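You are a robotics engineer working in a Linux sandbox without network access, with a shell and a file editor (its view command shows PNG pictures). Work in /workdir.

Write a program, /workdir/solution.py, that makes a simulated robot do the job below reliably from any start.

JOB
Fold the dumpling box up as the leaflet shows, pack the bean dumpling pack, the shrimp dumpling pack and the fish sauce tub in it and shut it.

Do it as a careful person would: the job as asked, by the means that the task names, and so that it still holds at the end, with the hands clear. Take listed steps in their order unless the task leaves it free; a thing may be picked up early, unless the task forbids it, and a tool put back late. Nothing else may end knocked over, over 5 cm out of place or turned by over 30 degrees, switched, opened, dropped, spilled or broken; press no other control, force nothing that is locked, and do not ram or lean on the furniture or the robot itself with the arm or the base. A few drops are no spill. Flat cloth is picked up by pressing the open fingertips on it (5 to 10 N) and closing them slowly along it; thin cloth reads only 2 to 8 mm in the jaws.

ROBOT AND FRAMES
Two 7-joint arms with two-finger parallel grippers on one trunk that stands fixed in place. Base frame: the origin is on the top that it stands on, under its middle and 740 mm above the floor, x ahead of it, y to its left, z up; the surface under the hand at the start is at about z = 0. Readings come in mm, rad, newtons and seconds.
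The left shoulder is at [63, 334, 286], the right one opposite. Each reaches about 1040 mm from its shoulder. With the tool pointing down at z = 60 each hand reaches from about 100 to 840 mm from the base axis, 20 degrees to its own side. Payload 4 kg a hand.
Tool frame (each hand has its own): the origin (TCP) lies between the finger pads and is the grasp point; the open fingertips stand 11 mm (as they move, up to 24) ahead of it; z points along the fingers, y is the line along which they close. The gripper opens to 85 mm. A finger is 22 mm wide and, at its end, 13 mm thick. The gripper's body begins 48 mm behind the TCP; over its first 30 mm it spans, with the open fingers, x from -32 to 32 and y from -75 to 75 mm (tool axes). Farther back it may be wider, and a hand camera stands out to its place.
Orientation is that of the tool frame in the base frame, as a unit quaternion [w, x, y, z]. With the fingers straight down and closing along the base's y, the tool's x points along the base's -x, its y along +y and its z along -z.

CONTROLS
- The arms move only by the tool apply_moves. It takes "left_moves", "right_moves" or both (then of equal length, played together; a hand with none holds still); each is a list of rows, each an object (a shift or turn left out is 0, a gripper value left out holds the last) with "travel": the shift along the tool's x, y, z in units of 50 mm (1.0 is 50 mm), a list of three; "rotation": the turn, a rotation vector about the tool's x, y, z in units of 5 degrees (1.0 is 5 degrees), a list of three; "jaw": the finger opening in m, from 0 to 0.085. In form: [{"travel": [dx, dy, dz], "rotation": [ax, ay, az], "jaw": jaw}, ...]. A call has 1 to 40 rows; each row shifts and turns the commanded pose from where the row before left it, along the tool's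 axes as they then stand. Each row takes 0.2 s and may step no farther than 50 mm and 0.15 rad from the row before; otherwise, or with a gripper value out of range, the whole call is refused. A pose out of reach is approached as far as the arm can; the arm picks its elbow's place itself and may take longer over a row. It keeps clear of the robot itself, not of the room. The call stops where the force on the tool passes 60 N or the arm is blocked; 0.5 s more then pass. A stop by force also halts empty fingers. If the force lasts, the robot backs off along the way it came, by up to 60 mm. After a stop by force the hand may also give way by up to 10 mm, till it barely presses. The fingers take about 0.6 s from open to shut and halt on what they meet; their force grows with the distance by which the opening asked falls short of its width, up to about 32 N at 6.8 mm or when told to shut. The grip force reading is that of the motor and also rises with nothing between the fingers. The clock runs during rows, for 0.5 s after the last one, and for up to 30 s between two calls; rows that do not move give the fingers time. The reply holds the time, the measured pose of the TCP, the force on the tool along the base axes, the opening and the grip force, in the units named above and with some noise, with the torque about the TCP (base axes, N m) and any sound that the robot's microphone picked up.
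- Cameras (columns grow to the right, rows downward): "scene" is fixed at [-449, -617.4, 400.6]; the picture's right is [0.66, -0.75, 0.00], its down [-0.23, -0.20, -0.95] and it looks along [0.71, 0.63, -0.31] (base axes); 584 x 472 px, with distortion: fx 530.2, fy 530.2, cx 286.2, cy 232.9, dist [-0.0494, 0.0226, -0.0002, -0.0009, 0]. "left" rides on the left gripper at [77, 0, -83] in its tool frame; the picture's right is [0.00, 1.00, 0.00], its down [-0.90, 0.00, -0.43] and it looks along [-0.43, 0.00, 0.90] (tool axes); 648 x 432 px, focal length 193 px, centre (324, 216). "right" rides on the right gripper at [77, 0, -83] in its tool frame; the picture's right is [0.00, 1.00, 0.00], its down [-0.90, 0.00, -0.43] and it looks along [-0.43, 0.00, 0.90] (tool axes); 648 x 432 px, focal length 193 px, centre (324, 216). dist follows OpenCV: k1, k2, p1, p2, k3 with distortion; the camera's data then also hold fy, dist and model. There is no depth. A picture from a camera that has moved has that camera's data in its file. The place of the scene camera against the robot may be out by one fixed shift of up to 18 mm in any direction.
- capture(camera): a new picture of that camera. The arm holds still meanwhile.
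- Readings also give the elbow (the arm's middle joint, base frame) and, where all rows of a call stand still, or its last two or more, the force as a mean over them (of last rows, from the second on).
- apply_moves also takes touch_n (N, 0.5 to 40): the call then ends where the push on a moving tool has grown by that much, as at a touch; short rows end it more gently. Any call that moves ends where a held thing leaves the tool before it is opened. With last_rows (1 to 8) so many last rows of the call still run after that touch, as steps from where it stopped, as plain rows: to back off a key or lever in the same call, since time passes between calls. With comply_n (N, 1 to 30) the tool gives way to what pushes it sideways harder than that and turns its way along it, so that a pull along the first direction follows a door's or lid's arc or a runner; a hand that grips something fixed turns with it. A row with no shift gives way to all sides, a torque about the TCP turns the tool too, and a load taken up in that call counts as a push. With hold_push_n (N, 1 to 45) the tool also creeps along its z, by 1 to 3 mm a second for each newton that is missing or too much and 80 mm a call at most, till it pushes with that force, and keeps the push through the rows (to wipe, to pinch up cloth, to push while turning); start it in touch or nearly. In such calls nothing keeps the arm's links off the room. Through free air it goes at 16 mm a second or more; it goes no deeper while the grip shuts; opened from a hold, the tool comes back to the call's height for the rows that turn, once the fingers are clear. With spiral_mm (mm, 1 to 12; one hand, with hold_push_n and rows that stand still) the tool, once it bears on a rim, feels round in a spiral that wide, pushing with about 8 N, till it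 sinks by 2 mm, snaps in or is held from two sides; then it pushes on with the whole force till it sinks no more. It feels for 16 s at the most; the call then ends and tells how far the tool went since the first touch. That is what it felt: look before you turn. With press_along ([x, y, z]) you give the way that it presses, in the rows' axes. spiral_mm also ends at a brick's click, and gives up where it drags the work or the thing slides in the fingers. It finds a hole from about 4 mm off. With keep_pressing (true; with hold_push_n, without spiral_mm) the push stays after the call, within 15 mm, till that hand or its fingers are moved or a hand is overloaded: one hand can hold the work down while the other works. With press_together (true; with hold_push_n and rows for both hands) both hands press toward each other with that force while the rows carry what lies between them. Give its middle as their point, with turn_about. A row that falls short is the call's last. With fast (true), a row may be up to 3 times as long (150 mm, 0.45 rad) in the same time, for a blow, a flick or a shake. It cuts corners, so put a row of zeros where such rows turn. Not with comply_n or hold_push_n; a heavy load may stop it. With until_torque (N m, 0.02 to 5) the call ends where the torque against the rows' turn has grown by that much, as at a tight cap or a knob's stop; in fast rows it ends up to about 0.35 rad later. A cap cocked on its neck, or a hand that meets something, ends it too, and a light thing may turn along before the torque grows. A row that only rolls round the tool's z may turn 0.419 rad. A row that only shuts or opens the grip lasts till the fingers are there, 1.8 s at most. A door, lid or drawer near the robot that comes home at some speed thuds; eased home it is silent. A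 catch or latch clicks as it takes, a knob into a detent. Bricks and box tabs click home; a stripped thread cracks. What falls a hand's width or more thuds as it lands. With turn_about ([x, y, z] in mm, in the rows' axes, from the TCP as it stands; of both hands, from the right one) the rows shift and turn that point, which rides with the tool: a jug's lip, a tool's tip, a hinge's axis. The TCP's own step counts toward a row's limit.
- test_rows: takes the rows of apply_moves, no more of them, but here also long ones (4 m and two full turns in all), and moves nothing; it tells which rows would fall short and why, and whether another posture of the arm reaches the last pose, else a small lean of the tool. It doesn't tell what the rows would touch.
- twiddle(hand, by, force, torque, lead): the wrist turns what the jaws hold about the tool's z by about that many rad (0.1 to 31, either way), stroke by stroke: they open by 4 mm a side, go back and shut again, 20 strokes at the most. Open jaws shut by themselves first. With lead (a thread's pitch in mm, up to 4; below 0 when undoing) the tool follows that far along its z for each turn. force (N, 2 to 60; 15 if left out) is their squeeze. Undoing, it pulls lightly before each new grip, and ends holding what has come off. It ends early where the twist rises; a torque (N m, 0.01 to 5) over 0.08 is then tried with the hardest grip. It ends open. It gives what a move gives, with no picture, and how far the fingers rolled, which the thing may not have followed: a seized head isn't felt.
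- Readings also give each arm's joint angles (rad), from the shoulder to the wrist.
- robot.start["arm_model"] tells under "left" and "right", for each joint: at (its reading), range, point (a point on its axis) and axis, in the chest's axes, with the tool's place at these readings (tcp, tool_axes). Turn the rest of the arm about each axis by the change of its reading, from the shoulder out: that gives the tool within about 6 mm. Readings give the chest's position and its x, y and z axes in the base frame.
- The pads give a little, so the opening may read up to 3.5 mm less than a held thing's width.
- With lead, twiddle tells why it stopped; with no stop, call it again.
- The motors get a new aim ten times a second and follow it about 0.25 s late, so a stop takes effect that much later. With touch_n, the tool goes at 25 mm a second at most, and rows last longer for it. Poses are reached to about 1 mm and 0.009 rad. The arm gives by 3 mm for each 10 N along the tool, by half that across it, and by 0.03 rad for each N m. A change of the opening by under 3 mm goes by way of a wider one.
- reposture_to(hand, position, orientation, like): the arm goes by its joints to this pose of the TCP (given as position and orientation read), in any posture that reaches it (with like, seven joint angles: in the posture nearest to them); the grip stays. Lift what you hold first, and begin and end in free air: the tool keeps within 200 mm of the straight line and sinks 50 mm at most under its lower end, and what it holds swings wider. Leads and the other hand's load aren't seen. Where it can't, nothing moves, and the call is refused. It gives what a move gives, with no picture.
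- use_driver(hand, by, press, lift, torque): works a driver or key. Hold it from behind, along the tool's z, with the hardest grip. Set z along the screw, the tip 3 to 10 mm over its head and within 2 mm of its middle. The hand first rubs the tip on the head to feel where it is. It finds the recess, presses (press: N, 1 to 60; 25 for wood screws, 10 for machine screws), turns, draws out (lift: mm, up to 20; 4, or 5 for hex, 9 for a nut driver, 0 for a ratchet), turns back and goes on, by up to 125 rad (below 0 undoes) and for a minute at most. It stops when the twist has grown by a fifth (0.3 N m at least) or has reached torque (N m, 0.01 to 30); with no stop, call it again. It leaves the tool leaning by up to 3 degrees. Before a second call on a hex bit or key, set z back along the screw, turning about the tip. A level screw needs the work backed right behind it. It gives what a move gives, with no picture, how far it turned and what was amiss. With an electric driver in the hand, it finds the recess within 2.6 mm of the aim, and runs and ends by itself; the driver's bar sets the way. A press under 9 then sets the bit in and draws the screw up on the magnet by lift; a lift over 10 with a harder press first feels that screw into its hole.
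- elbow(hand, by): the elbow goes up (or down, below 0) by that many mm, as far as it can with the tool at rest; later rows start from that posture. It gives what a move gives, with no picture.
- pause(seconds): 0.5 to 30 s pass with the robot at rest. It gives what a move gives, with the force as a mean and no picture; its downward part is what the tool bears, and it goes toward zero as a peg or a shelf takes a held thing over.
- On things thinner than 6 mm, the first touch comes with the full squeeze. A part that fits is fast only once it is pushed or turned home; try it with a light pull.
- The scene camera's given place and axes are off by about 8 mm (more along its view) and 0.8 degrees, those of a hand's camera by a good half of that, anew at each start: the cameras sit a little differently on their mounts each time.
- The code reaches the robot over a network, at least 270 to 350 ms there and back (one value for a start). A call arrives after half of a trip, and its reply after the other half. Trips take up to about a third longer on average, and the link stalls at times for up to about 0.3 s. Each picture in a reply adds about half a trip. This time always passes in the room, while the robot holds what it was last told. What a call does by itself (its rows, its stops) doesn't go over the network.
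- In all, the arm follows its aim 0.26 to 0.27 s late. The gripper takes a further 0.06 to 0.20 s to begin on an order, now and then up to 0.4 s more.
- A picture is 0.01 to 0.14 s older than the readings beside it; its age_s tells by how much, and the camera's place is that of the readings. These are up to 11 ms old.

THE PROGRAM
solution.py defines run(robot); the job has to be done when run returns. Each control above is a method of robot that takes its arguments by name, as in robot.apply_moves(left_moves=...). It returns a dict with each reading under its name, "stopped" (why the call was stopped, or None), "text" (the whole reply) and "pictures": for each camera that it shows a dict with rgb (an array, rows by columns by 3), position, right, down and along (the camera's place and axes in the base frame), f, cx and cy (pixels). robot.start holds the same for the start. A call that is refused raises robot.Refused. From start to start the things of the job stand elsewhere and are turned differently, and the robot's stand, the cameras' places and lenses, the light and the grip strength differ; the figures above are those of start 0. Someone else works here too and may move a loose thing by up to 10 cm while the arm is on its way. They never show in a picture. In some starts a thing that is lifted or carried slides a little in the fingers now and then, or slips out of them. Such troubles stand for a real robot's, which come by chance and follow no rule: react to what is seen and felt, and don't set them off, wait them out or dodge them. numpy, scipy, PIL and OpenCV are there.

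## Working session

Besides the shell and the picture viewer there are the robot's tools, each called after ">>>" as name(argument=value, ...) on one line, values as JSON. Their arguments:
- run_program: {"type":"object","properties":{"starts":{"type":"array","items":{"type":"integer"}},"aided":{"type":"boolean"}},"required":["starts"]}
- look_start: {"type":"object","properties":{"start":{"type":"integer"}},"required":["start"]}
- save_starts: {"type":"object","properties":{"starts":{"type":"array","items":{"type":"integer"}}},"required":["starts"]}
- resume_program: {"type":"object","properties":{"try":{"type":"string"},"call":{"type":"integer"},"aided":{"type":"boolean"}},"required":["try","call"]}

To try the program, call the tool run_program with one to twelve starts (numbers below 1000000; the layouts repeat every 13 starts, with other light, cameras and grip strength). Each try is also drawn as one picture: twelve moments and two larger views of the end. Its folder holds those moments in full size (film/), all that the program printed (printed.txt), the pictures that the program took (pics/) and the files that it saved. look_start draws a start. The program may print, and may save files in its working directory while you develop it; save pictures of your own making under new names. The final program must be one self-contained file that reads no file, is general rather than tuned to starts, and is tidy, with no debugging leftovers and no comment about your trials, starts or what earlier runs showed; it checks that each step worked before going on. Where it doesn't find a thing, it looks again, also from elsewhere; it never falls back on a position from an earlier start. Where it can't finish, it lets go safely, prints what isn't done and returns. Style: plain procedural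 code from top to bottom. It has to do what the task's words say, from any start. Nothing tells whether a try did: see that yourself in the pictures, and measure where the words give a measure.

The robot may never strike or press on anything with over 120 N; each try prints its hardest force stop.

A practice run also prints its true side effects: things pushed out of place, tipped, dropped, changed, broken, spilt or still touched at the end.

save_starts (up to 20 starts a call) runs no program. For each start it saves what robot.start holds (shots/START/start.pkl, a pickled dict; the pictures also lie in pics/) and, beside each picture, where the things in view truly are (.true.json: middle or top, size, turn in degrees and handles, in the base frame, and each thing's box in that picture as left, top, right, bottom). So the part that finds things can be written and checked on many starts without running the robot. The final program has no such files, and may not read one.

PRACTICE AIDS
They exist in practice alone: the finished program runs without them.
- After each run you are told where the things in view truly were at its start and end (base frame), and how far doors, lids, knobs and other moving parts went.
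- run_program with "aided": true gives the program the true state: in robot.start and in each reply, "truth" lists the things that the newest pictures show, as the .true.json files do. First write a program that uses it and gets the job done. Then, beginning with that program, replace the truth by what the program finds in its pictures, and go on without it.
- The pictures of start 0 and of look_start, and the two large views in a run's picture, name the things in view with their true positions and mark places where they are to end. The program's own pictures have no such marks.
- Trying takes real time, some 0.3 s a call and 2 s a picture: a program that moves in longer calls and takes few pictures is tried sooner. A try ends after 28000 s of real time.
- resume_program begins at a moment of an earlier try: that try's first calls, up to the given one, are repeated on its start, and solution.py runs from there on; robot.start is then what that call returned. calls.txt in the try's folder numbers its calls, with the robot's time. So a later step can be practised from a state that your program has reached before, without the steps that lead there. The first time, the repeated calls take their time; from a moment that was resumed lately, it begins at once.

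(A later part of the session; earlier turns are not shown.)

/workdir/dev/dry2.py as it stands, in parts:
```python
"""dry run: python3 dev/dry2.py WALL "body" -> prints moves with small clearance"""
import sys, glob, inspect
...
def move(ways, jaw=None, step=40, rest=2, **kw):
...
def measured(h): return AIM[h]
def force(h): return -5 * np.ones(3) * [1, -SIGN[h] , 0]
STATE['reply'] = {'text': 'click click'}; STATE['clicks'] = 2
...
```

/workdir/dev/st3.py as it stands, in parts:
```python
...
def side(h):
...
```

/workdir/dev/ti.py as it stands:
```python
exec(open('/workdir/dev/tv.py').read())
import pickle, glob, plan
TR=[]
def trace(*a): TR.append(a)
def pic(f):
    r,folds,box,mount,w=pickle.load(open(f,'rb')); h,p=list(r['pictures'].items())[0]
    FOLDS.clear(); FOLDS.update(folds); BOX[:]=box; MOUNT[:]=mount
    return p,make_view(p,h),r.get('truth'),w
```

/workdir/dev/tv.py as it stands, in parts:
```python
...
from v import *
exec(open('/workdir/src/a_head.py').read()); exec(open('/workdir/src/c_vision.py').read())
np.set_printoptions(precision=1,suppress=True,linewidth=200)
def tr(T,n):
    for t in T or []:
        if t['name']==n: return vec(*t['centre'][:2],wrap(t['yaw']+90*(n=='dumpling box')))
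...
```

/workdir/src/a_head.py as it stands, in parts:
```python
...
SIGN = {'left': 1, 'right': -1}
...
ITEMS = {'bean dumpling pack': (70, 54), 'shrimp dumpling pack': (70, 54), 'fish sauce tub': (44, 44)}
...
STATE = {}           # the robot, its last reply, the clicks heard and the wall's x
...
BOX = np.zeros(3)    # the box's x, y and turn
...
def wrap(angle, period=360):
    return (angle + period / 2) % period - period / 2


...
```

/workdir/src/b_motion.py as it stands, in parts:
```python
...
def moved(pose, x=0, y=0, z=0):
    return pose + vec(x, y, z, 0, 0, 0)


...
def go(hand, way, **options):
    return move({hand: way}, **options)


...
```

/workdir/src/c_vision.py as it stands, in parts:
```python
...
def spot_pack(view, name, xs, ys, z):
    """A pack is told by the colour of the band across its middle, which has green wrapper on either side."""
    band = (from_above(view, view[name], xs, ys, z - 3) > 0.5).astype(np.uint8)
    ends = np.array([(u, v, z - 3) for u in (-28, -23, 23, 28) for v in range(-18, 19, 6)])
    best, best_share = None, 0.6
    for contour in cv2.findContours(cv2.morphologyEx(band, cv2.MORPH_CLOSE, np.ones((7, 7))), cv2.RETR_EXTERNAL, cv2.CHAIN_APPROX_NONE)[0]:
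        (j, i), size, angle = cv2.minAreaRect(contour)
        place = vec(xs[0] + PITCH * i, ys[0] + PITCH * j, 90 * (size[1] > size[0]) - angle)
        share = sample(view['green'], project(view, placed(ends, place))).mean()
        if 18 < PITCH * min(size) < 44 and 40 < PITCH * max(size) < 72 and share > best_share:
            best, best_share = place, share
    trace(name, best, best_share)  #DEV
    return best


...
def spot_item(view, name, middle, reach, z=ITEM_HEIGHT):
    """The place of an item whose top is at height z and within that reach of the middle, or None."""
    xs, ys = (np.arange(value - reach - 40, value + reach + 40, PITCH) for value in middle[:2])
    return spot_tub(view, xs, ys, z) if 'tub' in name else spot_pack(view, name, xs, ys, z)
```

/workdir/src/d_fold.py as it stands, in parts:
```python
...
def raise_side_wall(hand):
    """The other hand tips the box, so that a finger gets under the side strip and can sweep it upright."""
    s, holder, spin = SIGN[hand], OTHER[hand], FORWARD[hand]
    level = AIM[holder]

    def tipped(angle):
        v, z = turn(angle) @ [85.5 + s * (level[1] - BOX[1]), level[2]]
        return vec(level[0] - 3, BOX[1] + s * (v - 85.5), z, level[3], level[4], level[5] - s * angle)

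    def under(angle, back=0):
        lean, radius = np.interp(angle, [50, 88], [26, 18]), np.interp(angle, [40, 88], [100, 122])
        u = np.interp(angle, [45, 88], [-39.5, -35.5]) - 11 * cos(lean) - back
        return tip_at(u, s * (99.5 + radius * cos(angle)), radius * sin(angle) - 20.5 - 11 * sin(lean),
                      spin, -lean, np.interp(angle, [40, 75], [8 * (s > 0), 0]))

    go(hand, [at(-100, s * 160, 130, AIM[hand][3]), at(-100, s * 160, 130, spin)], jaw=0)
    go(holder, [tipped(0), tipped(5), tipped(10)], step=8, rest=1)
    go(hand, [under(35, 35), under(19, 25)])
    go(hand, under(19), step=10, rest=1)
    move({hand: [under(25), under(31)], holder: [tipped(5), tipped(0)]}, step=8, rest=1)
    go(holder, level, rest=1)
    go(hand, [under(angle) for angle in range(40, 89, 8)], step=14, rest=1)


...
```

View /workdir/tmp/a.png

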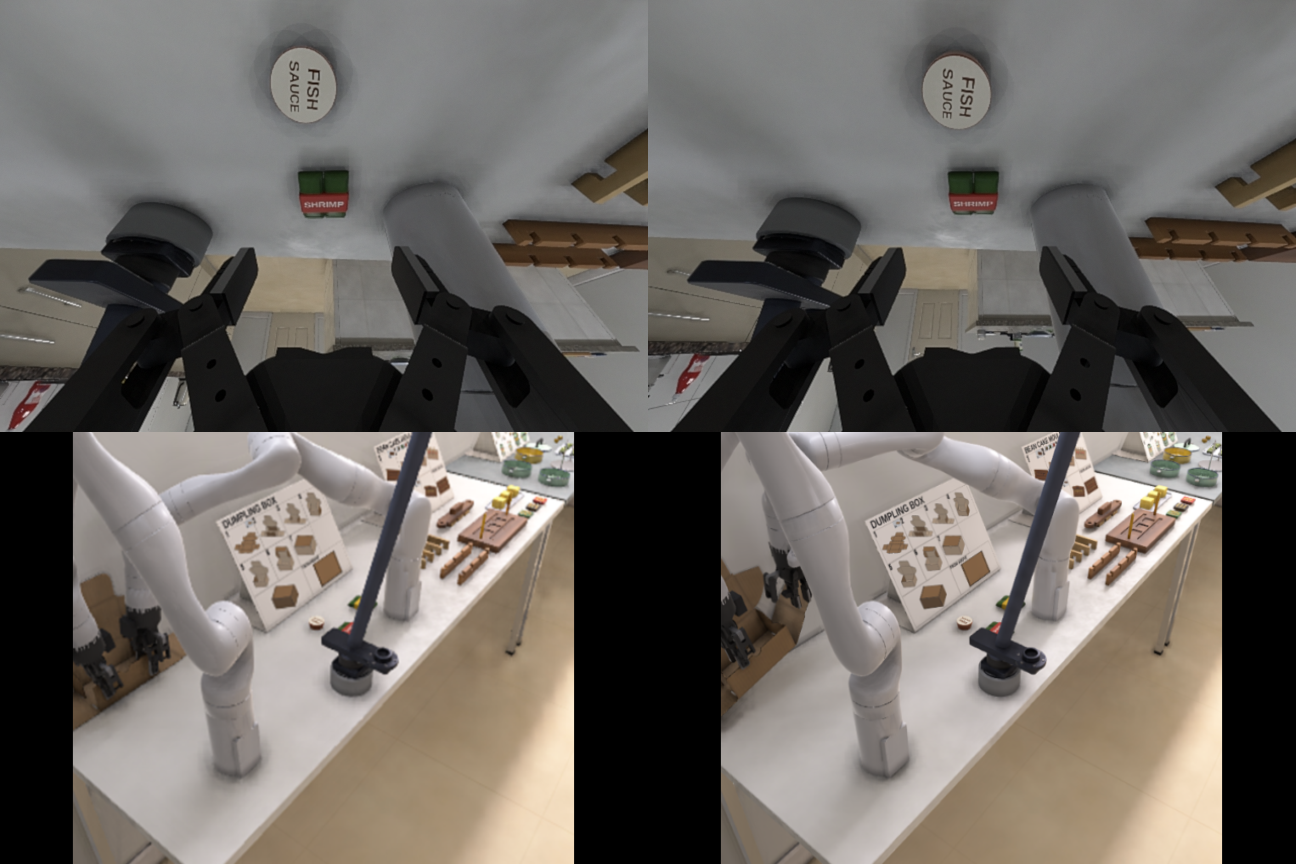

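```bash
cd /workdir; grep -h -A1 "SPIN" runs/055_start{14,22}/log.txt | cut -c1-90 | head -8; grep -h "WRIST" runs/055_start{15,22}/log.txt | grep -v feel | cut -c1-140; python3 - <<'E'
def sub(f,a,b):
    s=open(f).read(); assert s.count(a)==1,(f,a,s.count(a)); open(f,'w').write(s.replace(a,b))
f='src/d_fold.py'
sub(f,'''    """The other hand tips the box, so that a finger gets under the side strip and can sweep it upright."""''','''    """The other hand tips the box, so that a finger gets under the side strip and can sweep it upright.

    The box stands a little off the wall meanwhile, so that the lid's wing leans back, out of the strip's way.
    """''')
sub(f,"""    go(holder, level, rest=1)
    go(hand, [under(angle) for angle in range(40, 89, 8)], step=14, rest=1)
""","""    for back in (2, 6, 10):
        move({hand: under(36, back), holder: moved(level, x=-3 - back, z=-1.5)}, rest=0)
        go(hand, [under(angle, back) for angle in range(40, 89, 8)], step=14)
        if np.linalg.norm(force(hand)) < 6:
            move({hand: under(88), holder: moved(level, z=-1)}, step=5, rest=0)
            return
        go(hand, [under(angle, back) for angle in (72, 56, 40)], step=14, rest=0)
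    raise RuntimeError(f'the {hand} side wall did not come up')
""")
sub('src/c_vision.py',"best, best_share = None, 0.6","best, best_share = None, 0.35")
sub('src/c_vision.py',"which has green wrapper on either side.","which has green wrapper beside it.")
sub('dev/dry2.py',"def force(h): return -5 * np.ones(3) * [1, -SIGN[h] , 0]","def force(h): return -3.5 * np.ones(3) * [1, -SIGN[h] , 0]")
E
cat > tmp/t3.py <<'E'
exec(open('/workdir/dev/ti.py').read())
from multiprocessing import Pool
def one(f):
    p,view,truth,w=pic(f); STATE['wall']=450 if BOX[1]>380 else 500; out=[]
    if not any(k in w for k in('find_items','clear_blank','pick_up')): return []
    for n in ITEMS:
        t=tr(truth,n); TR.clear(); s=spot_item(view,n,(170,-80),310)
        if t is not None and t[1]>250: continue
        e=None if s is None or t is None else np.hypot(*(s-t)[:2])
        if (s is None)!=(t is None) or (e is not None and (e>4.5 or ('pack' in n and abs(wrap(s[2]-t[2],180))>5))): out.append((f[14:],w.split('/')[-1][:8],n[:4],s,t,'%.2f'%TR[0][2] if 'pack' in n else ''))
    return out
n=0
for o in Pool(8).map(one,sorted(glob.glob('/workdir/runs/05[05]*/p*.pkl'))):
    for l in o:
        if l[3] is not None or l[1]=='find_ite': print(*l)
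        else: n+=1
print('missed in other views',n)
E
python3 tmp/t3.py
```

```text
SPIN left -74.76127494008807 [ 93.1  33.3  62.1 136.9 -51.3  38.3 -56. ]
#238 t607 pack_items/pack_item bw=90 fw=89 lfe=90 rbe=90 rfe=90 riw=91 row=90 rwt=89 B[446
--
SPIN left -81.41495751669345 [ 93.4  30.8  57.5 137.2 -48.5  35.3 -54.9]
#263 t675 pack_items/pack_item bw=90 fw=89 rbe=90 rfe=90 riw=92 row=90 rwt=88 B[445. 346. 
WRIST raise_back_wall right [ 254.6  194.1   76.  -179.3   24.     0.3] x 381 d 518..620
WRIST raise_back_wall right [ 239.6  191.4   33.  -179.3   27.     0.3] x 380 d 614..617
WRIST raise_back_wall/grip right [ 239.3  191.2   33.2 -179.3   27.     0.3] x 380 d 614..614
WRIST get_ready left [300.  150.  310.    0.   -0.   -0.1] x 383 d 449..499
WRIST raise_back_wall right [ 300.9  197.9   76.  -178.8   24.     0.5] x 427 d 537..649
WRIST raise_back_wall right [ 286.   195.1   33.  -178.8   27.     0.6] x 427 d 643..646
WRIST raise_back_wall/grip right [ 286.   195.1   32.8 -178.8   27.     0.6] x 427 d 643..643
050_start0/p015.pkl clear_bl shri [ 120.6 -179.8   -5.9] [ 122. -185.  179.] 0.84
050_start1/p015.pkl clear_bl shri [  83.  -223.9  -55.8] [  78. -226.  120.] 0.85
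050_start10/p015.pkl clear_bl bean [  31.4 -220.9  -73.3] [  27. -220.  -80.] 0.74
050_start12/p015.pkl clear_bl bean [ 154.8 -279.8   -2.9] [ 156. -285. -176.] 0.59
050_start2/p015.pkl clear_bl bean [117.8 -63.6 -63.4] [114. -64. -71.] 0.92
050_start3/p015.pkl clear_bl shri [  78. -203.    0.] [  79. -206. -174.] 0.78
050_start3/p020.pkl pick_up bean [164.9 -73.6  35.5] [168. -77.  36.] 1.00
050_start3/p034.pkl clear_bl shri [  77. -202.    0.] [  79. -206. -174.] 0.71
050_start4/p015.pkl clear_bl shri [ 179. -128.    0.] [ 182. -133. -177.] 0.80
050_start5/p015.pkl clear_bl bean [  21.  -156.   -16.3] [  21. -162.  168.] 0.73
050_start5/p015.pkl clear_bl shri [ 150.5 -167.5  -59. ] [ 146. -169.  118.] 0.86
050_start6/p015.pkl clear_bl bean [ 176.5 -284.9  -15.1] [ 177. -291.  169.] 0.67
050_start6/p212.pkl find_ite bean [ 178.4 -289.7  -16.7] [ 177. -291.  169.] 0.92
050_start6/p214.pkl pick_up shri [ 185. -107.   45.] [ 179. -102.   48.] 0.97
050_start7/p015.pkl clear_bl bean [  38.7 -218.   -57.1] [  34. -218.  121.] 0.88
050_start8/p015.pkl clear_bl bean [ 164.8 -212.3  -76. ] [ 161. -211.   97.] 0.69
050_start8/p015.pkl clear_bl shri [  23.6 -189.2  -67.2] [  18. -190.  109.] 0.85
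050_start8/p213.pkl pick_up shri [  25.4 -186.8  -72.6] [  18. -190.  109.] 0.83
050_start9/p015.pkl clear_bl bean [   7.  -177.3    3.6] [   8. -183. -171.] 0.64
050_start9/p015.pkl clear_bl shri [187.9 -98.7  17.7] [ 190. -103.   21.] 0.79
055_start13/p015.pkl clear_bl shri [ 121.4 -179.9   -5. ] [ 122. -185.  179.] 0.83
055_start14/p015.pkl clear_bl shri [  83.4 -223.1  -56.3] [  78. -226.  120.] 0.86
055_start16/p015.pkl clear_bl shri [  78. -201.    0.] [  79. -206. -174.] 0.70
055_start16/p020.pkl pick_up bean [165.6 -73.   35.5] [168. -77.  36.] 1.00
055_start16/p034.pkl clear_bl shri [  79. -202.    0.] [  79. -206. -174.] 0.72
055_start16/p262.pkl pick_up shri [  82. -205.    0.] [  79. -206. -174.] 0.50
055_start16/p273.pkl pick_up shri [  82. -205.    0.] [  79. -206. -174.] 0.50
055_start16/p282.pkl find_ite shri None [  79. -206. -174.] 0.35
055_start16/p284.pkl find_ite shri [  80.2 -199.7    4.6] [  79. -206. -174.] 0.50
055_start16/p288.pkl pick_up shri [  82. -205.    0.] [  79. -206. -174.] 0.50
055_start16/p298.pkl find_ite shri [  80.5 -199.5    4.2] [  79. -206. -174.] 0.50
055_start16/p302.pkl pick_up shri [  81. -205.    0.] [  79. -206. -174.] 0.50
055_start16/p325.pkl pick_up shri [  82. -205.    0.] [  79. -206. -174.] 0.50
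055_start18/p015.pkl clear_bl bean [  21.1 -155.2  -14.6] [  21. -162.  168.] 0.72
055_start18/p015.pkl clear_bl shri [ 150.2 -166.3  -60.3] [ 146. -169.  118.] 0.77
055_start19/p015.pkl clear_bl bean [ 176.3 -285.1  -14.7] [ 177. -291.  169.] 0.72
055_start19/p210.pkl find_ite bean [ 178. -289.    0.] [ 177. -291.  169.] 0.90
055_start19/p212.pkl pick_up shri [ 183.5 -105.5   45. ] [ 179. -102.   48.] 1.00
055_start20/p015.pkl clear_bl bean [  39.  -215.5  -57. ] [  34. -218.  121.] 0.89
055_start20/p015.pkl clear_bl shri [ 174.1 -223.7  -18.4] [ 172. -230.  -20.] 0.90
055_start21/p015.pkl clear_bl bean [ 164.3 -210.9  -77.9] [ 161. -211.   97.] 0.75
055_start21/p015.pkl clear_bl shri [  23.4 -188.2  -66. ] [  18. -190.  109.] 0.86
055_start21/p211.pkl pick_up shri [  24.6 -187.3  -73.5] [  18. -190.  109.] 0.98
055_start25/p015.pkl clear_bl bean [ 152.9 -279.7   -2.7] [ 156. -285. -176.] 0.52
missed in other views 14
```

```bash
cd /workdir && ls && wc -l src/*.py && cat dev/build.py
```

```text
dev
pics
runs
shots
solution.py
src
start0
tmp
   59 src/a_head.py
  164 src/b_motion.py
  198 src/c_vision.py
  330 src/d_fold.py
  180 src/e_pack.py
  124 src/f_shut.py
   35 src/y_run.py
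   38 src/z_dev.py
 1128 total
"""build.py [final] | [RUN_DIR MARK body]"""
import sys, glob, re, ast
parts = sorted(glob.glob('/workdir/src/[a-y]_*.py'))
s = ''.join(open(p).read() for p in parts)
if sys.argv[1:] == ['final']:
    s = ''.join(l for l in s.splitlines(True) if not l.rstrip().endswith('#DEV'))
else:
    s += open('/workdir/src/z_dev.py').read()
    if len(sys.argv) == 2: s += '\ndef run(robot):\n    STATE.update(robot=robot, reply=robot.start, clicks=0)\n    try:\n        %s\n    except RuntimeError as e: print("FAULT", e)\n    mark("end")\n' % sys.argv[1]
    if len(sys.argv) > 2:
        d = sorted(glob.glob('/workdir/runs/' + sys.argv[1] + '*'))[0]; n = int(sys.argv[2])
        s += '\ndef run(robot):\n    restore(robot, %r); DEV["n"] = %d\n    try:\n        %s\n    except RuntimeError as e: print("FAULT", e)\n    mark("end")\n' % (open('%s/state_%03d.pkl' % (d, n), 'rb').read(), n, sys.argv[3])
        print(d.split('/')[-1], [l for l in open(d + '/calls.txt') if l.split()[0] == str(n)])
ast.parse(s); open('/workdir/solution.py', 'w').write(s)
```

```bash
cd /workdir && cat src/a_head.py src/b_motion.py
```

```text
"""Folds the dumpling box, packs it and shuts it.

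The wall behind the table serves as a third hand: the box is folded against it.
Lengths are in mm and angles in degrees. A hand's pose is [x, y, z, spin, lean x, lean y]: spin is the turn about
the upright (0: camera toward -x) and the lean is that of the wrist. Places on the box are (u, v, z), from the
middle of its floor, with u toward the lid and v to the left.
"""
import cv2
import numpy as np
from scipy.ndimage import map_coordinates
from scipy.optimize import least_squares
from scipy.spatial.transform import Rotation

SIGN = {'left': 1, 'right': -1}
OTHER = {'left': 'right', 'right': 'left'}
FORWARD = {'left': 360, 'right': 0}  # the spin at which a hand's camera looks toward the wall
ITEMS = {'bean dumpling pack': (70, 54), 'shrimp dumpling pack': (70, 54), 'fish sauce tub': (44, 44)}
ITEM_HEIGHT = 18
PITCH = 2.0          # the grid on which the table is searched for items
DOWN = np.diag([-1.0, 1.0, -1.0])
SHOULDER = np.array([60.0, 330.0, 286.0])
LEAFLET = (225, 70)  # its stand keeps within this distance of the wall, and to the right of this y
TIP = 24             # how far the shut fingertips stand ahead of the tool's point

STATE = {}           # the robot, its last reply, the clicks heard and the wall's x
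AIM = {}             # each hand's commanded pose
BOX = np.zeros(3)    # the box's x, y and turn
FOLDS = {}           # the angle of each panel that has been folded
PACKED = []          # the items that are in the box
MOUNT = np.zeros(6)  # how the left camera is off its given place and axes


def vec(*values):
    return np.array(values, float)


def sin(angle):
    return np.sin(np.radians(angle))


def cos(angle):
    return np.cos(np.radians(angle))


def turn(angle):
    return np.array([[cos(angle), -sin(angle)], [sin(angle), cos(angle)]])


def rotation(*vector):
    return Rotation.from_rotvec(np.radians(vector)).as_matrix()


def wrap(angle, period=360):
    return (angle + period / 2) % period - period / 2


def require(condition, fault):
    if not condition:
        raise RuntimeError(fault)


# ---------------------------------------------------------------- arms

def axes(pose):
    return rotation(-pose[5], pose[4], 0) @ rotation(0, 0, pose[3]) @ DOWN


def pose_of(position, frame, near_spin):
    up = -frame[:, 2]
    slope = np.hypot(up[0], up[1])
    lean = up[:2] / max(slope, 1e-9) * np.degrees(np.arctan2(slope, up[2]))
    level = rotation(lean[1], -lean[0], 0) @ frame @ DOWN
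    return np.r_[position, near_spin + wrap(np.degrees(np.arctan2(level[1, 0], level[0, 0])) - near_spin), lean]


def backed(pose, distance):
    """The pose drawn back along the fingers."""
    return np.r_[pose[:3] - distance * axes(pose)[:, 2], pose[3:]]


def moved(pose, x=0, y=0, z=0):
    return pose + vec(x, y, z, 0, 0, 0)


def at(u, v, z, spin=0, lean_u=0, lean_v=0, place=BOX):
    """The pose that has the tool's point at this spot of the box, or of another place."""
    return np.r_[place[:2] + turn(place[2]) @ [u, v], z, spin + place[2], turn(place[2]) @ [lean_u, lean_v]]


def tip_length(jaw):
    """The fingertips come forward as the jaws shut."""
    return TIP - 13 * (jaw / 85) ** 2.3


def tip_at(*spot, jaw=0, place=BOX):
    return backed(at(*spot, place=place), tip_length(jaw))


def touching(spot, normal, *attitude):
    """The pose in which the shut fingertips lie on a face of the box that has this outward normal."""
    reach = abs(normal @ axes(vec(0, 0, 0, *attitude))[:, :2]) @ [11, 13]
    return tip_at(*spot + reach * normal, *attitude)


def wrist_from_shoulder(hand, pose):
    """How far the wrist is from the shoulder, and in which direction."""
    x, y, z = backed(pose, 310)[:3] - SHOULDER * [1, SIGN[hand], 1]
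    return np.linalg.norm([x, y, z]), np.degrees(np.arctan2(y, x))


def call(control, **arguments):
    STATE['reply'] = getattr(STATE['robot'], control)(**arguments)
    STATE['clicks'] += STATE['reply']['text'].count('click')
    trace_call(control)  #DEV
    return STATE['reply']


def measured(hand):
    w, x, y, z = STATE['reply'][hand + '_orientation']
    joints = np.degrees(STATE['reply'][hand + '_joint angles'])
    near_spin = SIGN[hand] * (180 - joints[0] + joints[2] - joints[4] * cos(joints[5]) - joints[6])
    return pose_of(STATE['reply'][hand + '_position'], Rotation.from_quat([x, y, z, w]).as_matrix(), near_spin)


def force(hand):
    return vec(*(STATE['reply'].get(hand + '_mean force') or STATE['reply'][hand + '_wrist_force']))


def gap(hand):
    return STATE['reply'][hand + '_finger_gap']


def row(start, end):
    frame = axes(start)
    return {'travel': (frame.T @ (end[:3] - start[:3]) / 50).tolist(),
            'rotation': (Rotation.from_matrix(frame.T @ axes(end)).as_rotvec(degrees=True) / 5).tolist()}


def in_steps(ways, step, rest):
    """Cuts the hands' ways into equally many short steps, and adds some that stand still."""
    corners = np.stack([np.vstack([AIM[hand], way]) for hand, way in ways.items()], 1)
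    poses = []
    for start, end in zip(corners, corners[1:]):
        length, angle = np.linalg.norm((end - start).reshape(-1, 2, 3), axis=2).max(0)
        poses += list(np.linspace(start, end, 1 + int(np.ceil(max(length / step, angle / 8, 1))))[1:])
    return np.array(poses + poses[-1:] * rest)


def move(ways, jaw=None, step=40, rest=2, **options):
    """Takes one hand or both along their ways. Gives False where a touch that was asked for ended the move."""
    poses = in_steps(ways, step, rest)
    check_way(ways, poses, jaw)  #DEV
    while len(poses):
        rows = {}
        for hand, way in zip(ways, poses[:40].transpose(1, 0, 2)):
            rows[hand + '_moves'] = [row(start, end) for start, end in zip([AIM[hand], *way], way)]
            if jaw is not None:
                rows[hand + '_moves'][0]['jaw'] = jaw / 1000
        reply = call('apply_moves', **rows, **options)
        if not reply['stopped'] and 'out of reach' not in reply['text']:
            AIM.update(zip(ways, poses[:40][-1]))
            poses = poses[40:]
            continue
        AIM.update({hand: measured(hand) for hand in ways})
        if 'held thing' not in str(reply['stopped']):
            require(reply['stopped'] and options, 'an arm could not go its way')
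            return False
        nearest = np.argmin(np.linalg.norm(poses[:40] - [AIM[hand] for hand in ways], axis=(1, 2)))
        poses = in_steps(dict(zip(ways, poses[nearest:].transpose(1, 0, 2))), step, 0)
    for hand in ways:
        if rest > 1 and np.linalg.norm(force(hand)) < 1.5:
            AIM[hand] = moved(AIM[hand], *0.4 * (measured(hand) - AIM[hand])[:3])
    return True


def go(hand, way, **options):
    return move({hand: way}, **options)


def shift(hand, x=0, y=0, z=0, **options):
    return go(hand, moved(AIM[hand], x, y, z), **options)


def grip(hand, jaw):
    go(hand, AIM[hand], jaw=jaw, rest=4)


def take_posture(hand, pose):
    """Goes to the pose with the elbow up and the wrist's roll at the pose's spin."""
    heading = wrist_from_shoulder(hand, pose)[1]
    like = np.radians([-SIGN[hand] * heading, 23, 0, 103, 0, 52, 180 - SIGN[hand] * (pose[3] - heading)])
    x, y, z, w = Rotation.from_matrix(axes(pose)).as_quat()
    reply = call('reposture_to', hand=hand, position=pose[:3].tolist(), orientation=[w, x, y, z], like=like.tolist())
    require(not reply['stopped'], 'an arm could not take its working posture')
    AIM[hand] = pose


def bear(hand, direction, newtons, first=0, most=10):
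    """Goes on in that direction till the hand pushes with about that force, and gives the force."""
    direction = vec(*direction)
    stiffness = 3.0 if direction[2] else 1.7
    step, gone = first, 0
    for _ in range(6):
        shift(hand, *direction * step, step=5, rest=3)
        gone += step
        push = -force(hand) @ direction
        if abs(push - newtons) < 0.5 + 0.2 * newtons or gone >= most:
            break
        step = min(np.clip((newtons - push) / stiffness, -4, 4) + 0.7 * (push < 0.8), most - gone)
    return push


def press(hand, pose, newtons):
    """Sets the fingertips on the card and presses it to the table."""
    go(hand, moved(pose, z=14))
    go(hand, pose, step=6, rest=0)
    require(bear(hand, (0, 0, -1), newtons, newtons / 3, 14) > newtons / 3, 'the fingers found nothing to press on')


def look(hand='left'):
    reply = STATE['robot'].capture(camera=hand)
    trace_picture(reply)  #DEV
    return make_view(reply['pictures'][hand], hand)
```

```bash
cd /workdir && cat src/c_vision.py src/e_pack.py
```

```text
# ---------------------------------------------------------------- shapes

def rectangle(u0, u1, v0, v1):
    return [(u0, v0), (u1, v0), (u1, v1), (u0, v1)]


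def blank_panels():
    """The flat blank: for each panel its parent, a point on its crease, the way outward from it and its outline."""
    panels = {'floor': (None, (0, 0), (1, 0), rectangle(-53.5, 53.5, -85.5, 85.5)),
              'front wall': ('floor', (-53.5, 0), (-1, 0), rectangle(-121.5, -53.5, -83.3, 83.3)),
              'back wall': ('floor', (53.5, 0), (1, 0), rectangle(53.5, 121.5, -83.3, 83.3)),
              'lid': ('back wall', (121.5, 0), (1, 0), rectangle(121.5, 226, -77.5, 77.5)),
              'tuck flap': ('lid', (226, 0), (1, 0), [(226, -72.5), (271, -72.5), (283, -67), (288, -55),
                                                      (288, 55), (283, 67), (271, 72.5), (226, 72.5)])}
    ear = [(55, 83.3), (119.5, 83.3), (118.5, 104), (103, 131.5), (55, 131.5)]
    wing = [(123.5, 77.5), (131, 98), (146, 119), (167, 137.5), (199.5, 137.5), (221.5, 77.5)]
    inner = [(-51, 156), (51, 156), (48, 225.5), (-48, 225.5)]
    for side, s in SIGN.items():
        for name, parent, crease, outline in (('front ear', 'front wall', 83.3, np.multiply(ear, [-1, 1])),
                                              ('back ear', 'back wall', 83.3, ear), ('wing', 'lid', 77.5, wing),
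                                              ('wall', 'floor', 85.5, rectangle(-53.5, 53.5, 85.5, 156)),
                                              ('inner wall', side + ' wall', 156, inner)):
            panels[f'{side} {name}'] = (parent, (0, s * crease), (0, s), np.multiply(outline, [1, s]))
    return panels


def box_faces(folds):
    """The panels in space, in the box's frame, with the given ones folded up."""
    frames, faces = {None: (np.eye(3), vec(0, 0, 1.5))}, []
    for name, (parent, crease, out, outline) in blank_panels().items():
        axes, origin = frames[parent]
        bend = rotation(*(folds.get(name, 0) * vec(out[1], -out[0], 0)))
        crease = vec(*crease, 0)
        axes, origin = frames[name] = axes @ bend, origin + axes @ (crease - bend @ crease)
        faces.append(np.c_[outline, np.zeros(len(outline))] @ axes.T + origin)
    return faces


def placed(points, place):
    return np.c_[points[:, :2] @ turn(place[2]).T + place[:2], points[:, 2]]


# ---------------------------------------------------------------- pictures

def make_view(picture, hand):
    """Sorts a picture's pixels by colour, with the grey of the table and the wall as white point."""
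    rgb = cv2.GaussianBlur(picture['rgb'].astype(np.float32), (0, 0), 0.7) + 6
    r, g, b = np.log(rgb).transpose(2, 0, 1)
    warm, leafy = r - b, g - (r + b) / 2
    bright = rgb.min(2) > np.percentile(rgb.min(2), 45)
    grey = bright & (warm <= np.percentile(warm[bright], 70))
    warm, leafy = warm - np.median(warm[grey]), leafy - np.median(leafy[grey])
    light = rgb.mean(2) / np.median(rgb.mean(2)[grey])
    lit = light > 0.22
    yellow, scarlet = lit & (warm > 0.8) & (leafy > 0.25), lit & (warm > 0.7) & (leafy < -0.3)
    green = (light > 0.08) & (leafy > 0.2) & ~yellow
    card = (light > 0.17) & (warm > 0.24) & (warm < 1.1) & (abs(leafy) < 0.16)
    return {'origin': np.array(picture['position'], float), 'f': picture['f'], 'centre': vec(picture['cx'], picture['cy']),
            'axes': np.array([picture['right'], picture['down'], picture['along']], float),
            'mount': MOUNT if hand == 'left' else np.zeros(6), 'light': light, 'card': card, 'green': green,
            'plain': (light > 0.42) & ~(card | green | yellow | scarlet), 'bean dumpling pack': yellow, 'shrimp dumpling pack': scarlet}


def project(view, points, mount=None):
    mount = view['mount'] if mount is None else mount
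    ray = ((points - view['origin']) @ view['axes'].T - mount[:3]) @ rotation(*mount[3:])
    return view['centre'] + view['f'] * ray[..., :2] / np.maximum(ray[..., 2:], 5)


def sample(image, pixels):
    return map_coordinates(image.astype(np.float32), [pixels[..., 1], pixels[..., 0]], order=1)


def from_above(view, image, xs, ys, z):
    """The image as it lies on the level plane at height z, with x along the rows' index and y along the columns'."""
    return sample(image, project(view, np.stack(np.broadcast_arrays(xs[:, None], ys, z), -1)))


def silhouette(view, faces, place, scale=1):
    canvas = np.zeros(np.array(view['card'].shape) // scale, np.uint8)
    pixels = (project(view, placed(np.vstack(faces), place)) + 0.5) / scale - 0.5
    for corners in np.split(np.round(8 * pixels).astype(np.int32), np.cumsum([len(face) for face in faces])[:-1]):
        cv2.fillConvexPoly(canvas, corners, 1, shift=3)
    return canvas


def search(view, faces, guess, reach, step):
    """Tries a grid of places and gives the one whose silhouette best covers the card."""
    votes = view['card'].astype(np.float32) - view['plain']
    votes = cv2.resize(votes, None, fx=0.25, fy=0.25, interpolation=cv2.INTER_AREA)
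    grid = np.meshgrid(*(np.arange(-r, r + 1, s) for r, s in zip(reach, step)))
    places = np.stack(grid, -1).reshape(-1, 3) + guess
    return max(places, key=lambda place: cv2.sumElems(votes * silhouette(view, faces, place, 4))[0])


def outline_points(view, faces, place):
    """Points on the faces' edges that lie on the silhouette, where the picture's colours are clear."""
    points = np.vstack([np.linspace(a, b, 2 + int(np.linalg.norm(b - a) / 4))
                        for face in faces for a, b in zip(face, np.roll(face, 1, 0))])
    pixels = project(view, placed(points, place))
    shape = cv2.morphologyEx(silhouette(view, faces, place), cv2.MORPH_CLOSE, np.ones((5, 5)))
    clear = cv2.erode((view['light'] > 0.3).astype(np.uint8), np.ones((5, 5)), borderValue=0)
    return points[(sample(cv2.distanceTransform(shape, cv2.DIST_L2, 3), pixels) < 1.6) & (sample(clear, pixels) > 0.5)]


def fit(views, faces, place, calibrate=False):
    """Lays the outline on the card's edge. Gives the place and the share of the outline that was found."""
    masks = [cv2.morphologyEx(view['card'].astype(np.uint8), cv2.MORPH_CLOSE, np.ones((3, 3))) for view in views]
    gaps = [cv2.distanceTransform(1 - mask, cv2.DIST_L2, 5) - cv2.distanceTransform(mask, cv2.DIST_L2, 5) + mask - 0.5
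            for mask in masks]
    guess = np.r_[place, 0, MOUNT[:6 * calibrate]]
    for slack in (4, 1.5, 0.7):
        points = [outline_points(view, faces, guess[:3]) for view in views]
        if sum(map(len, points)) < 20:
            return guess[:3], 0

        def misses(p):
            mount = p[4:] if calibrate else None
            return np.concatenate([sample(gap, project(view, placed(on, p), mount)) - p[3]
                                   for view, gap, on in zip(views, gaps, points)])

        def costs(p):
            return np.r_[slack * np.arctan(misses(p) / slack), 6 * p[3], p[4:7] / 3, p[7:] * 3]

        guess = least_squares(costs, guess, jac=lambda p: slopes(costs, p), max_nfev=25).x
    if calibrate:
        MOUNT[:] = guess[4:]
    return guess[:3], np.mean(abs(misses(guess)) < 1.5)


def slopes(function, at_values):
    steps = 0.1 * np.eye(len(at_values))
    return np.transpose([(function(at_values + step) - function(at_values - step)) / 0.2 for step in steps])


def spot_box(view, guess, reach=(112, 112, 30)):
    """The box's place as folded so far, or None. It is searched for more widely where it isn't at the guess."""
    faces = box_faces(FOLDS)
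    place, share = fit([view], faces, guess)
    if share < 0.75:
        wide = search(view, faces, guess, reach, (16, 16, 10))
        place, share = max((place, share), fit([view], faces, wide), key=lambda found: found[1])
    return place if share > 0.5 else None


def panel_angle(view, name, angles):
    """The angle of that panel with which the box's silhouette fits the picture best."""
    votes = view['card'].astype(np.float32) - view['plain']
    scores = [np.sum(votes * silhouette(view, box_faces({**FOLDS, name: angle}), BOX)) for angle in angles]
    trace('angle', name, angles[np.argmax(scores)], np.array(scores) - max(scores))  #DEV
    return angles[np.argmax(scores)]


def spot_pack(view, name, xs, ys, z):
    """A pack is told by the colour of the band across its middle, which has green wrapper beside it."""
    band = (from_above(view, view[name], xs, ys, z - 3) > 0.5).astype(np.uint8)
    ends = np.array([(u, v, z - 3) for u in (-28, -23, 23, 28) for v in range(-18, 19, 6)])
    best, best_share = None, 0.35
    for contour in cv2.findContours(cv2.morphologyEx(band, cv2.MORPH_CLOSE, np.ones((7, 7))), cv2.RETR_EXTERNAL, cv2.CHAIN_APPROX_NONE)[0]:
        (j, i), size, angle = cv2.minAreaRect(contour)
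        place = vec(xs[0] + PITCH * i, ys[0] + PITCH * j, 90 * (size[1] > size[0]) - angle)
        share = sample(view['green'], project(view, placed(ends, place))).mean()
        if 18 < PITCH * min(size) < 44 and 40 < PITCH * max(size) < 72 and share > best_share:
            best, best_share = place, share
    trace(name, best, best_share)  #DEV
    return best


def spot_tub(view, xs, ys, z):
    """The tub's lid is a bright, lettered disc with a darker ring all round it."""
    light, radius = from_above(view, view['light'], xs, ys, z), ITEMS['fish sauce tub'][0] / 2

    def circle(r):
        shifts = [np.float32([[1, 0, -r * sin(angle) / PITCH], [0, 1, -r * cos(angle) / PITCH]]) for angle in range(0, 360, 20)]
        return np.array([cv2.warpAffine(light, shift, light.shape[::-1]) for shift in shifts])

    rim, ring = circle(radius - 3), circle(radius + 3)
    brightness = np.maximum(np.median(rim, 0), 0.01)
    letters = cv2.blur(light, (11, 11)) / brightness
    drops = np.sort(np.minimum((rim - ring) / brightness, 0.3), 0)
    score = drops[1:].mean(0) * (drops[2] > 0.02) * (np.sort(rim, 0)[2] > 0.75 * brightness)
    score *= (brightness > 0.75) * (letters > 0.5) * (letters < 0.97)
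    score *= (xs[:, None] < STATE['wall'] - LEAFLET[0]) | (ys > LEAFLET[1])
    i, j = np.unravel_index(np.argmax(score), score.shape)
    trace('tub', xs[i], ys[j], score[i, j], brightness[i, j], letters[i, j], drops[2, i, j])  #DEV
    if score[i, j] < 0.13:
        return None
    peak = np.argwhere(score > 0.85 * score[i, j])
    i, j = peak[np.linalg.norm(peak - [i, j], axis=1) < 4].mean(0)
    return vec(xs[0] + PITCH * i, ys[0] + PITCH * j, 0)


def spot_item(view, name, middle, reach, z=ITEM_HEIGHT):
    """The place of an item whose top is at height z and within that reach of the middle, or None."""
    xs, ys = (np.arange(value - reach - 40, value + reach + 40, PITCH) for value in middle[:2])
    return spot_tub(view, xs, ys, z) if 'tub' in name else spot_pack(view, name, xs, ys, z)


# ---------------------------------------------------------------- packing

def hand_points(jaw):
    """Points on the outside of a hand, with its camera and wrist, in the tool's frame."""
    tip = tip_length(jaw)
    plates = [(-11, 11, jaw / 2, tip), (-11, 11, jaw / 2 + 13, tip), (-14, 14, jaw / 2 + 30, -25), (-20, 20, 75, -50),
              (-20, 20, 75, -80), (35, 97, 20, -68), (35, 97, 20, -115), (0, 78, 46, -160), (0, 78, 46, -195)]
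    points = [(x, s * y, z) for x0, x1, y, z in plates for x in np.linspace(x0, x1, 3) for s in (-1, 1)]
    return np.array(points + [(48 * cos(a), 48 * sin(a), z) for z in range(-310, -100, 50) for a in range(0, 360, 30)])


def clearance(pose, others):
    """How far the open left hand stays from the right arm's base, the mast, the wall, the leaflet, the box and other items."""
    x, y, z = (hand_points(85) @ axes(pose).T + pose[:3]).T
    gaps = [np.hypot(x - SHOULDER[0], y + SHOULDER[1]) - np.interp(z, [170, 230], [50, 70]),
            np.hypot(x + 10, y) - 50, np.maximum(np.hypot(np.maximum(x - 30, 0), y) - 40, z - 120),
            STATE['wall'] - x - np.interp(z, [200, 280], [5, 35]),
            np.max([y - LEAFLET[1], (STATE['wall'] - LEAFLET[0] - x) * cos(30) + z * sin(30), z - 265], axis=0)]
    blocks = [(place, ITEMS[name], ITEM_HEIGHT) for name, place in others.items()]
    for place, size, height in blocks + [(BOX, (110, 174), 70)] * bool(FOLDS):
        outside = abs((np.c_[x, y] - place[:2]) @ turn(place[2])) - vec(*size) / 2
        gap_to_block = np.maximum(outside.max(1), z - height)
        gaps.append(np.where(gap_to_block > 0, gap_to_block + 8, gap_to_block))
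    return np.min(gaps)


def hub(spin, z=170):
    """A pose among the items in which the left hand can turn freely."""
    return vec(180, -90, z, spin, 0, 0)


def grasp_pose(place, level, spin, lean, width):
    """The hand round an item that lies at that level. In the box it has to lean to its camera's side."""
    return tip_at(0, 0, level + 3.5 + 11 * abs(sin(lean)), 0, -lean, jaw=width, place=place + [0, 0, spin])


def choose_grasp(name, items):
    """The grasp with the most room and the least lean (its pose, its lean and the width that it spans), or None."""
    others = {other: place for other, place in items.items() if other != name}
    options = []
    for spin in range(-360, 361, 15 if 'tub' in name else 90):
        width = ITEMS[name][spin % 180 == 0]
        for lean in (7, 13, 19, 25, 31, -7, -19, -31):
            pose = grasp_pose(items[name], 0, spin, lean, width)
            distance, heading = wrist_from_shoulder('left', pose)
            if 8 < pose[3] - heading < 352 and 280 < distance < 720:
                way = [*np.linspace(hub(pose[3]), backed(pose, 100), 4), backed(pose, 50), pose]
                room = min(clearance(step, others) for step in way)
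                options.append((min(room, 25) - 0.5 * abs(lean) - 20 * (lean < 0) - 0.4 * width, room, pose, lean, width))
    options = [option for option in options if option[1] > 0]
    trace('grasp', options and max(options, key=lambda option: option[0]))  #DEV
    return max(options, key=lambda option: option[0])[2:] if options else None


def spot_items(view, middle, reach):
    places = {name: spot_item(view, name, middle, reach) for name in ITEMS if name not in PACKED}
    return {name: place for name, place in places.items() if place is not None}


def find_items(name, attempt):
    """The places of the items on the table, from a view that shows the named one. Each attempt begins at another view."""
    viewpoints = [(160, -140, 0), (170, -90, 90), (190, -200, 200), (270, 110, 200), (270, 110, 0)]
    for x, y, spin in np.roll(viewpoints, -attempt, 0):
        go('left', vec(x, y, 240, spin, 0, 0), jaw=85)
        items = spot_items(look(), (170, -80), 310)
        if name in items and choose_grasp(name, items):
            return items
    return None


def holds(width):
    return abs(gap('left') - width) < 5


def pick_up(name, items):
    """Takes a last look from just above the item and lifts it. Gives the grasp's lean and width, or None."""
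    pose = choose_grasp(name, items)[0]
    go('left', [hub(AIM['left'][3], 200), hub(pose[3]), backed(pose, 100)], jaw=85)
    seen = spot_items(look(), items[name], 110)
    grasp = name in seen and choose_grasp(name, {**items, **seen})
    if not grasp:
        go('left', hub(pose[3]))
        return None
    pose, lean, width = grasp
    if np.linalg.norm(backed(pose, 100) - AIM['left']) > 20:
        go('left', [hub(AIM['left'][3]), hub(pose[3])])
    go('left', [backed(pose, 100), backed(pose, 45)])
    if go('left', pose, step=5, touch_n=4):
        grip('left', width - 8)
    grasped = holds(width) and np.linalg.norm(AIM['left'] - pose) < 5
    go('left', backed(AIM['left'], 60), jaw=None if grasped else 85, step=15)
    go('left', [backed(pose, 100), hub(pose[3], 130)], step=25)
    return (lean, width) if grasped and holds(width) else None


def set_down(place, level, lean, width):
    """Lowers the held item onto what lies at that level and lets go, unless it was lost on the way."""
    pose = grasp_pose(place, level, 0, lean, width)
    go('left', moved(pose, z=85 - level), step=25)
    if holds(width):
        go('left', moved(pose, z=14), step=15, rest=0)
        go('left', pose, step=3, touch_n=3)
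        grip('left', min(width + 12, 85))
        go('left', moved(pose, z=85 - level), step=20, rest=0)


def put_aside(name, items, lean, width):
    """Sets the held item down where the table is free."""
    others = {other: place for other, place in items.items() if other != name}

    def room(spot):
        distances = [np.linalg.norm((spot - place)[:2]) - 80 for place in others.values()]
        return min([clearance(grasp_pose(spot, 0, 0, lean, width), others)] + distances)

    spot = max((vec(x, y, spin) for x in (120, 155, 190) for y in (-140, -185, -230) for spin in (0, 180)), key=room)
    go('left', hub(spot[2], 130), rest=0)
    set_down(spot, 0, lean, width)
    go('left', hub(spot[2], 200), rest=0)


def park_right_hand():
    go('right', [np.r_[300, min(AIM['right'][1], 190), 320, AIM['right'][3], 0, 0], vec(300, -200, 330, -180, 0, 0),
                 vec(330, -540, 330, -180, 0, 0)])


def clear_blank():
    """An item that lies on the blank is put on the table beside it."""
    for attempt in range(5):
        go('left', vec(250, 150, 240, 180, 0, 0), jaw=85)
        view = look()
        blank = silhouette(view, box_faces(FOLDS), BOX)
        on_blank = [name for name, place in spot_items(view, BOX, 300).items()
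                    if sample(blank, project(view, vec(place[0], place[1], 2)[None])) > 0]
        if not on_blank:
            return
        park_right_hand()
        items = find_items(on_blank[0], attempt)
        grasp = items and pick_up(on_blank[0], items)
        if grasp:
            put_aside(on_blank[0], items, *grasp)
    raise RuntimeError('the blank could not be cleared')


def lies_in_box(name, level):
    for u, spin in ((-25, 350), (-35, 270)):
        go('left', at(u, 0, 170, spin, -10), jaw=85)
        view = look()
        if any(spot_item(view, name, BOX, 45, z + ITEM_HEIGHT) is not None for z in np.arange(level, 0, -ITEM_HEIGHT)):
            return True
    return False


def pack_item(name):
    """Carries the item low over the table and stacks it in the box. One that slips away is searched for and taken again."""
    level = 2 + ITEM_HEIGHT * len(PACKED)
    for attempt in range(7):
        beside_box = vec(STATE['wall'] - 130, BOX[1] - 175, 230, 320, 0, 0)
        go('left', beside_box, rest=0)
        items = find_items(name, attempt)
        grasp = items and pick_up(name, items)
        if grasp and grasp[0] > 0:
            go('left', [hub(180, 75), vec(220, 110, 75, 230, 0, 0), moved(beside_box, z=-155), moved(beside_box, z=-110)], step=30, rest=0)
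            set_down(at(3, 0, 0, 352)[[0, 1, 3]], level, max(10, min(grasp[0], 18 + level / 3)), grasp[1])
        else:
            if grasp:
                put_aside(name, items, *grasp)
            go('left', [hub(180, 230), beside_box], rest=0)
        if lies_in_box(name, level):
            PACKED.append(name)
            return
    raise RuntimeError(f'the {name} could not be put in the box')


def pack_items():
    park_right_hand()
    for name in ITEMS:
        pack_item(name)
    look_at_box()
```

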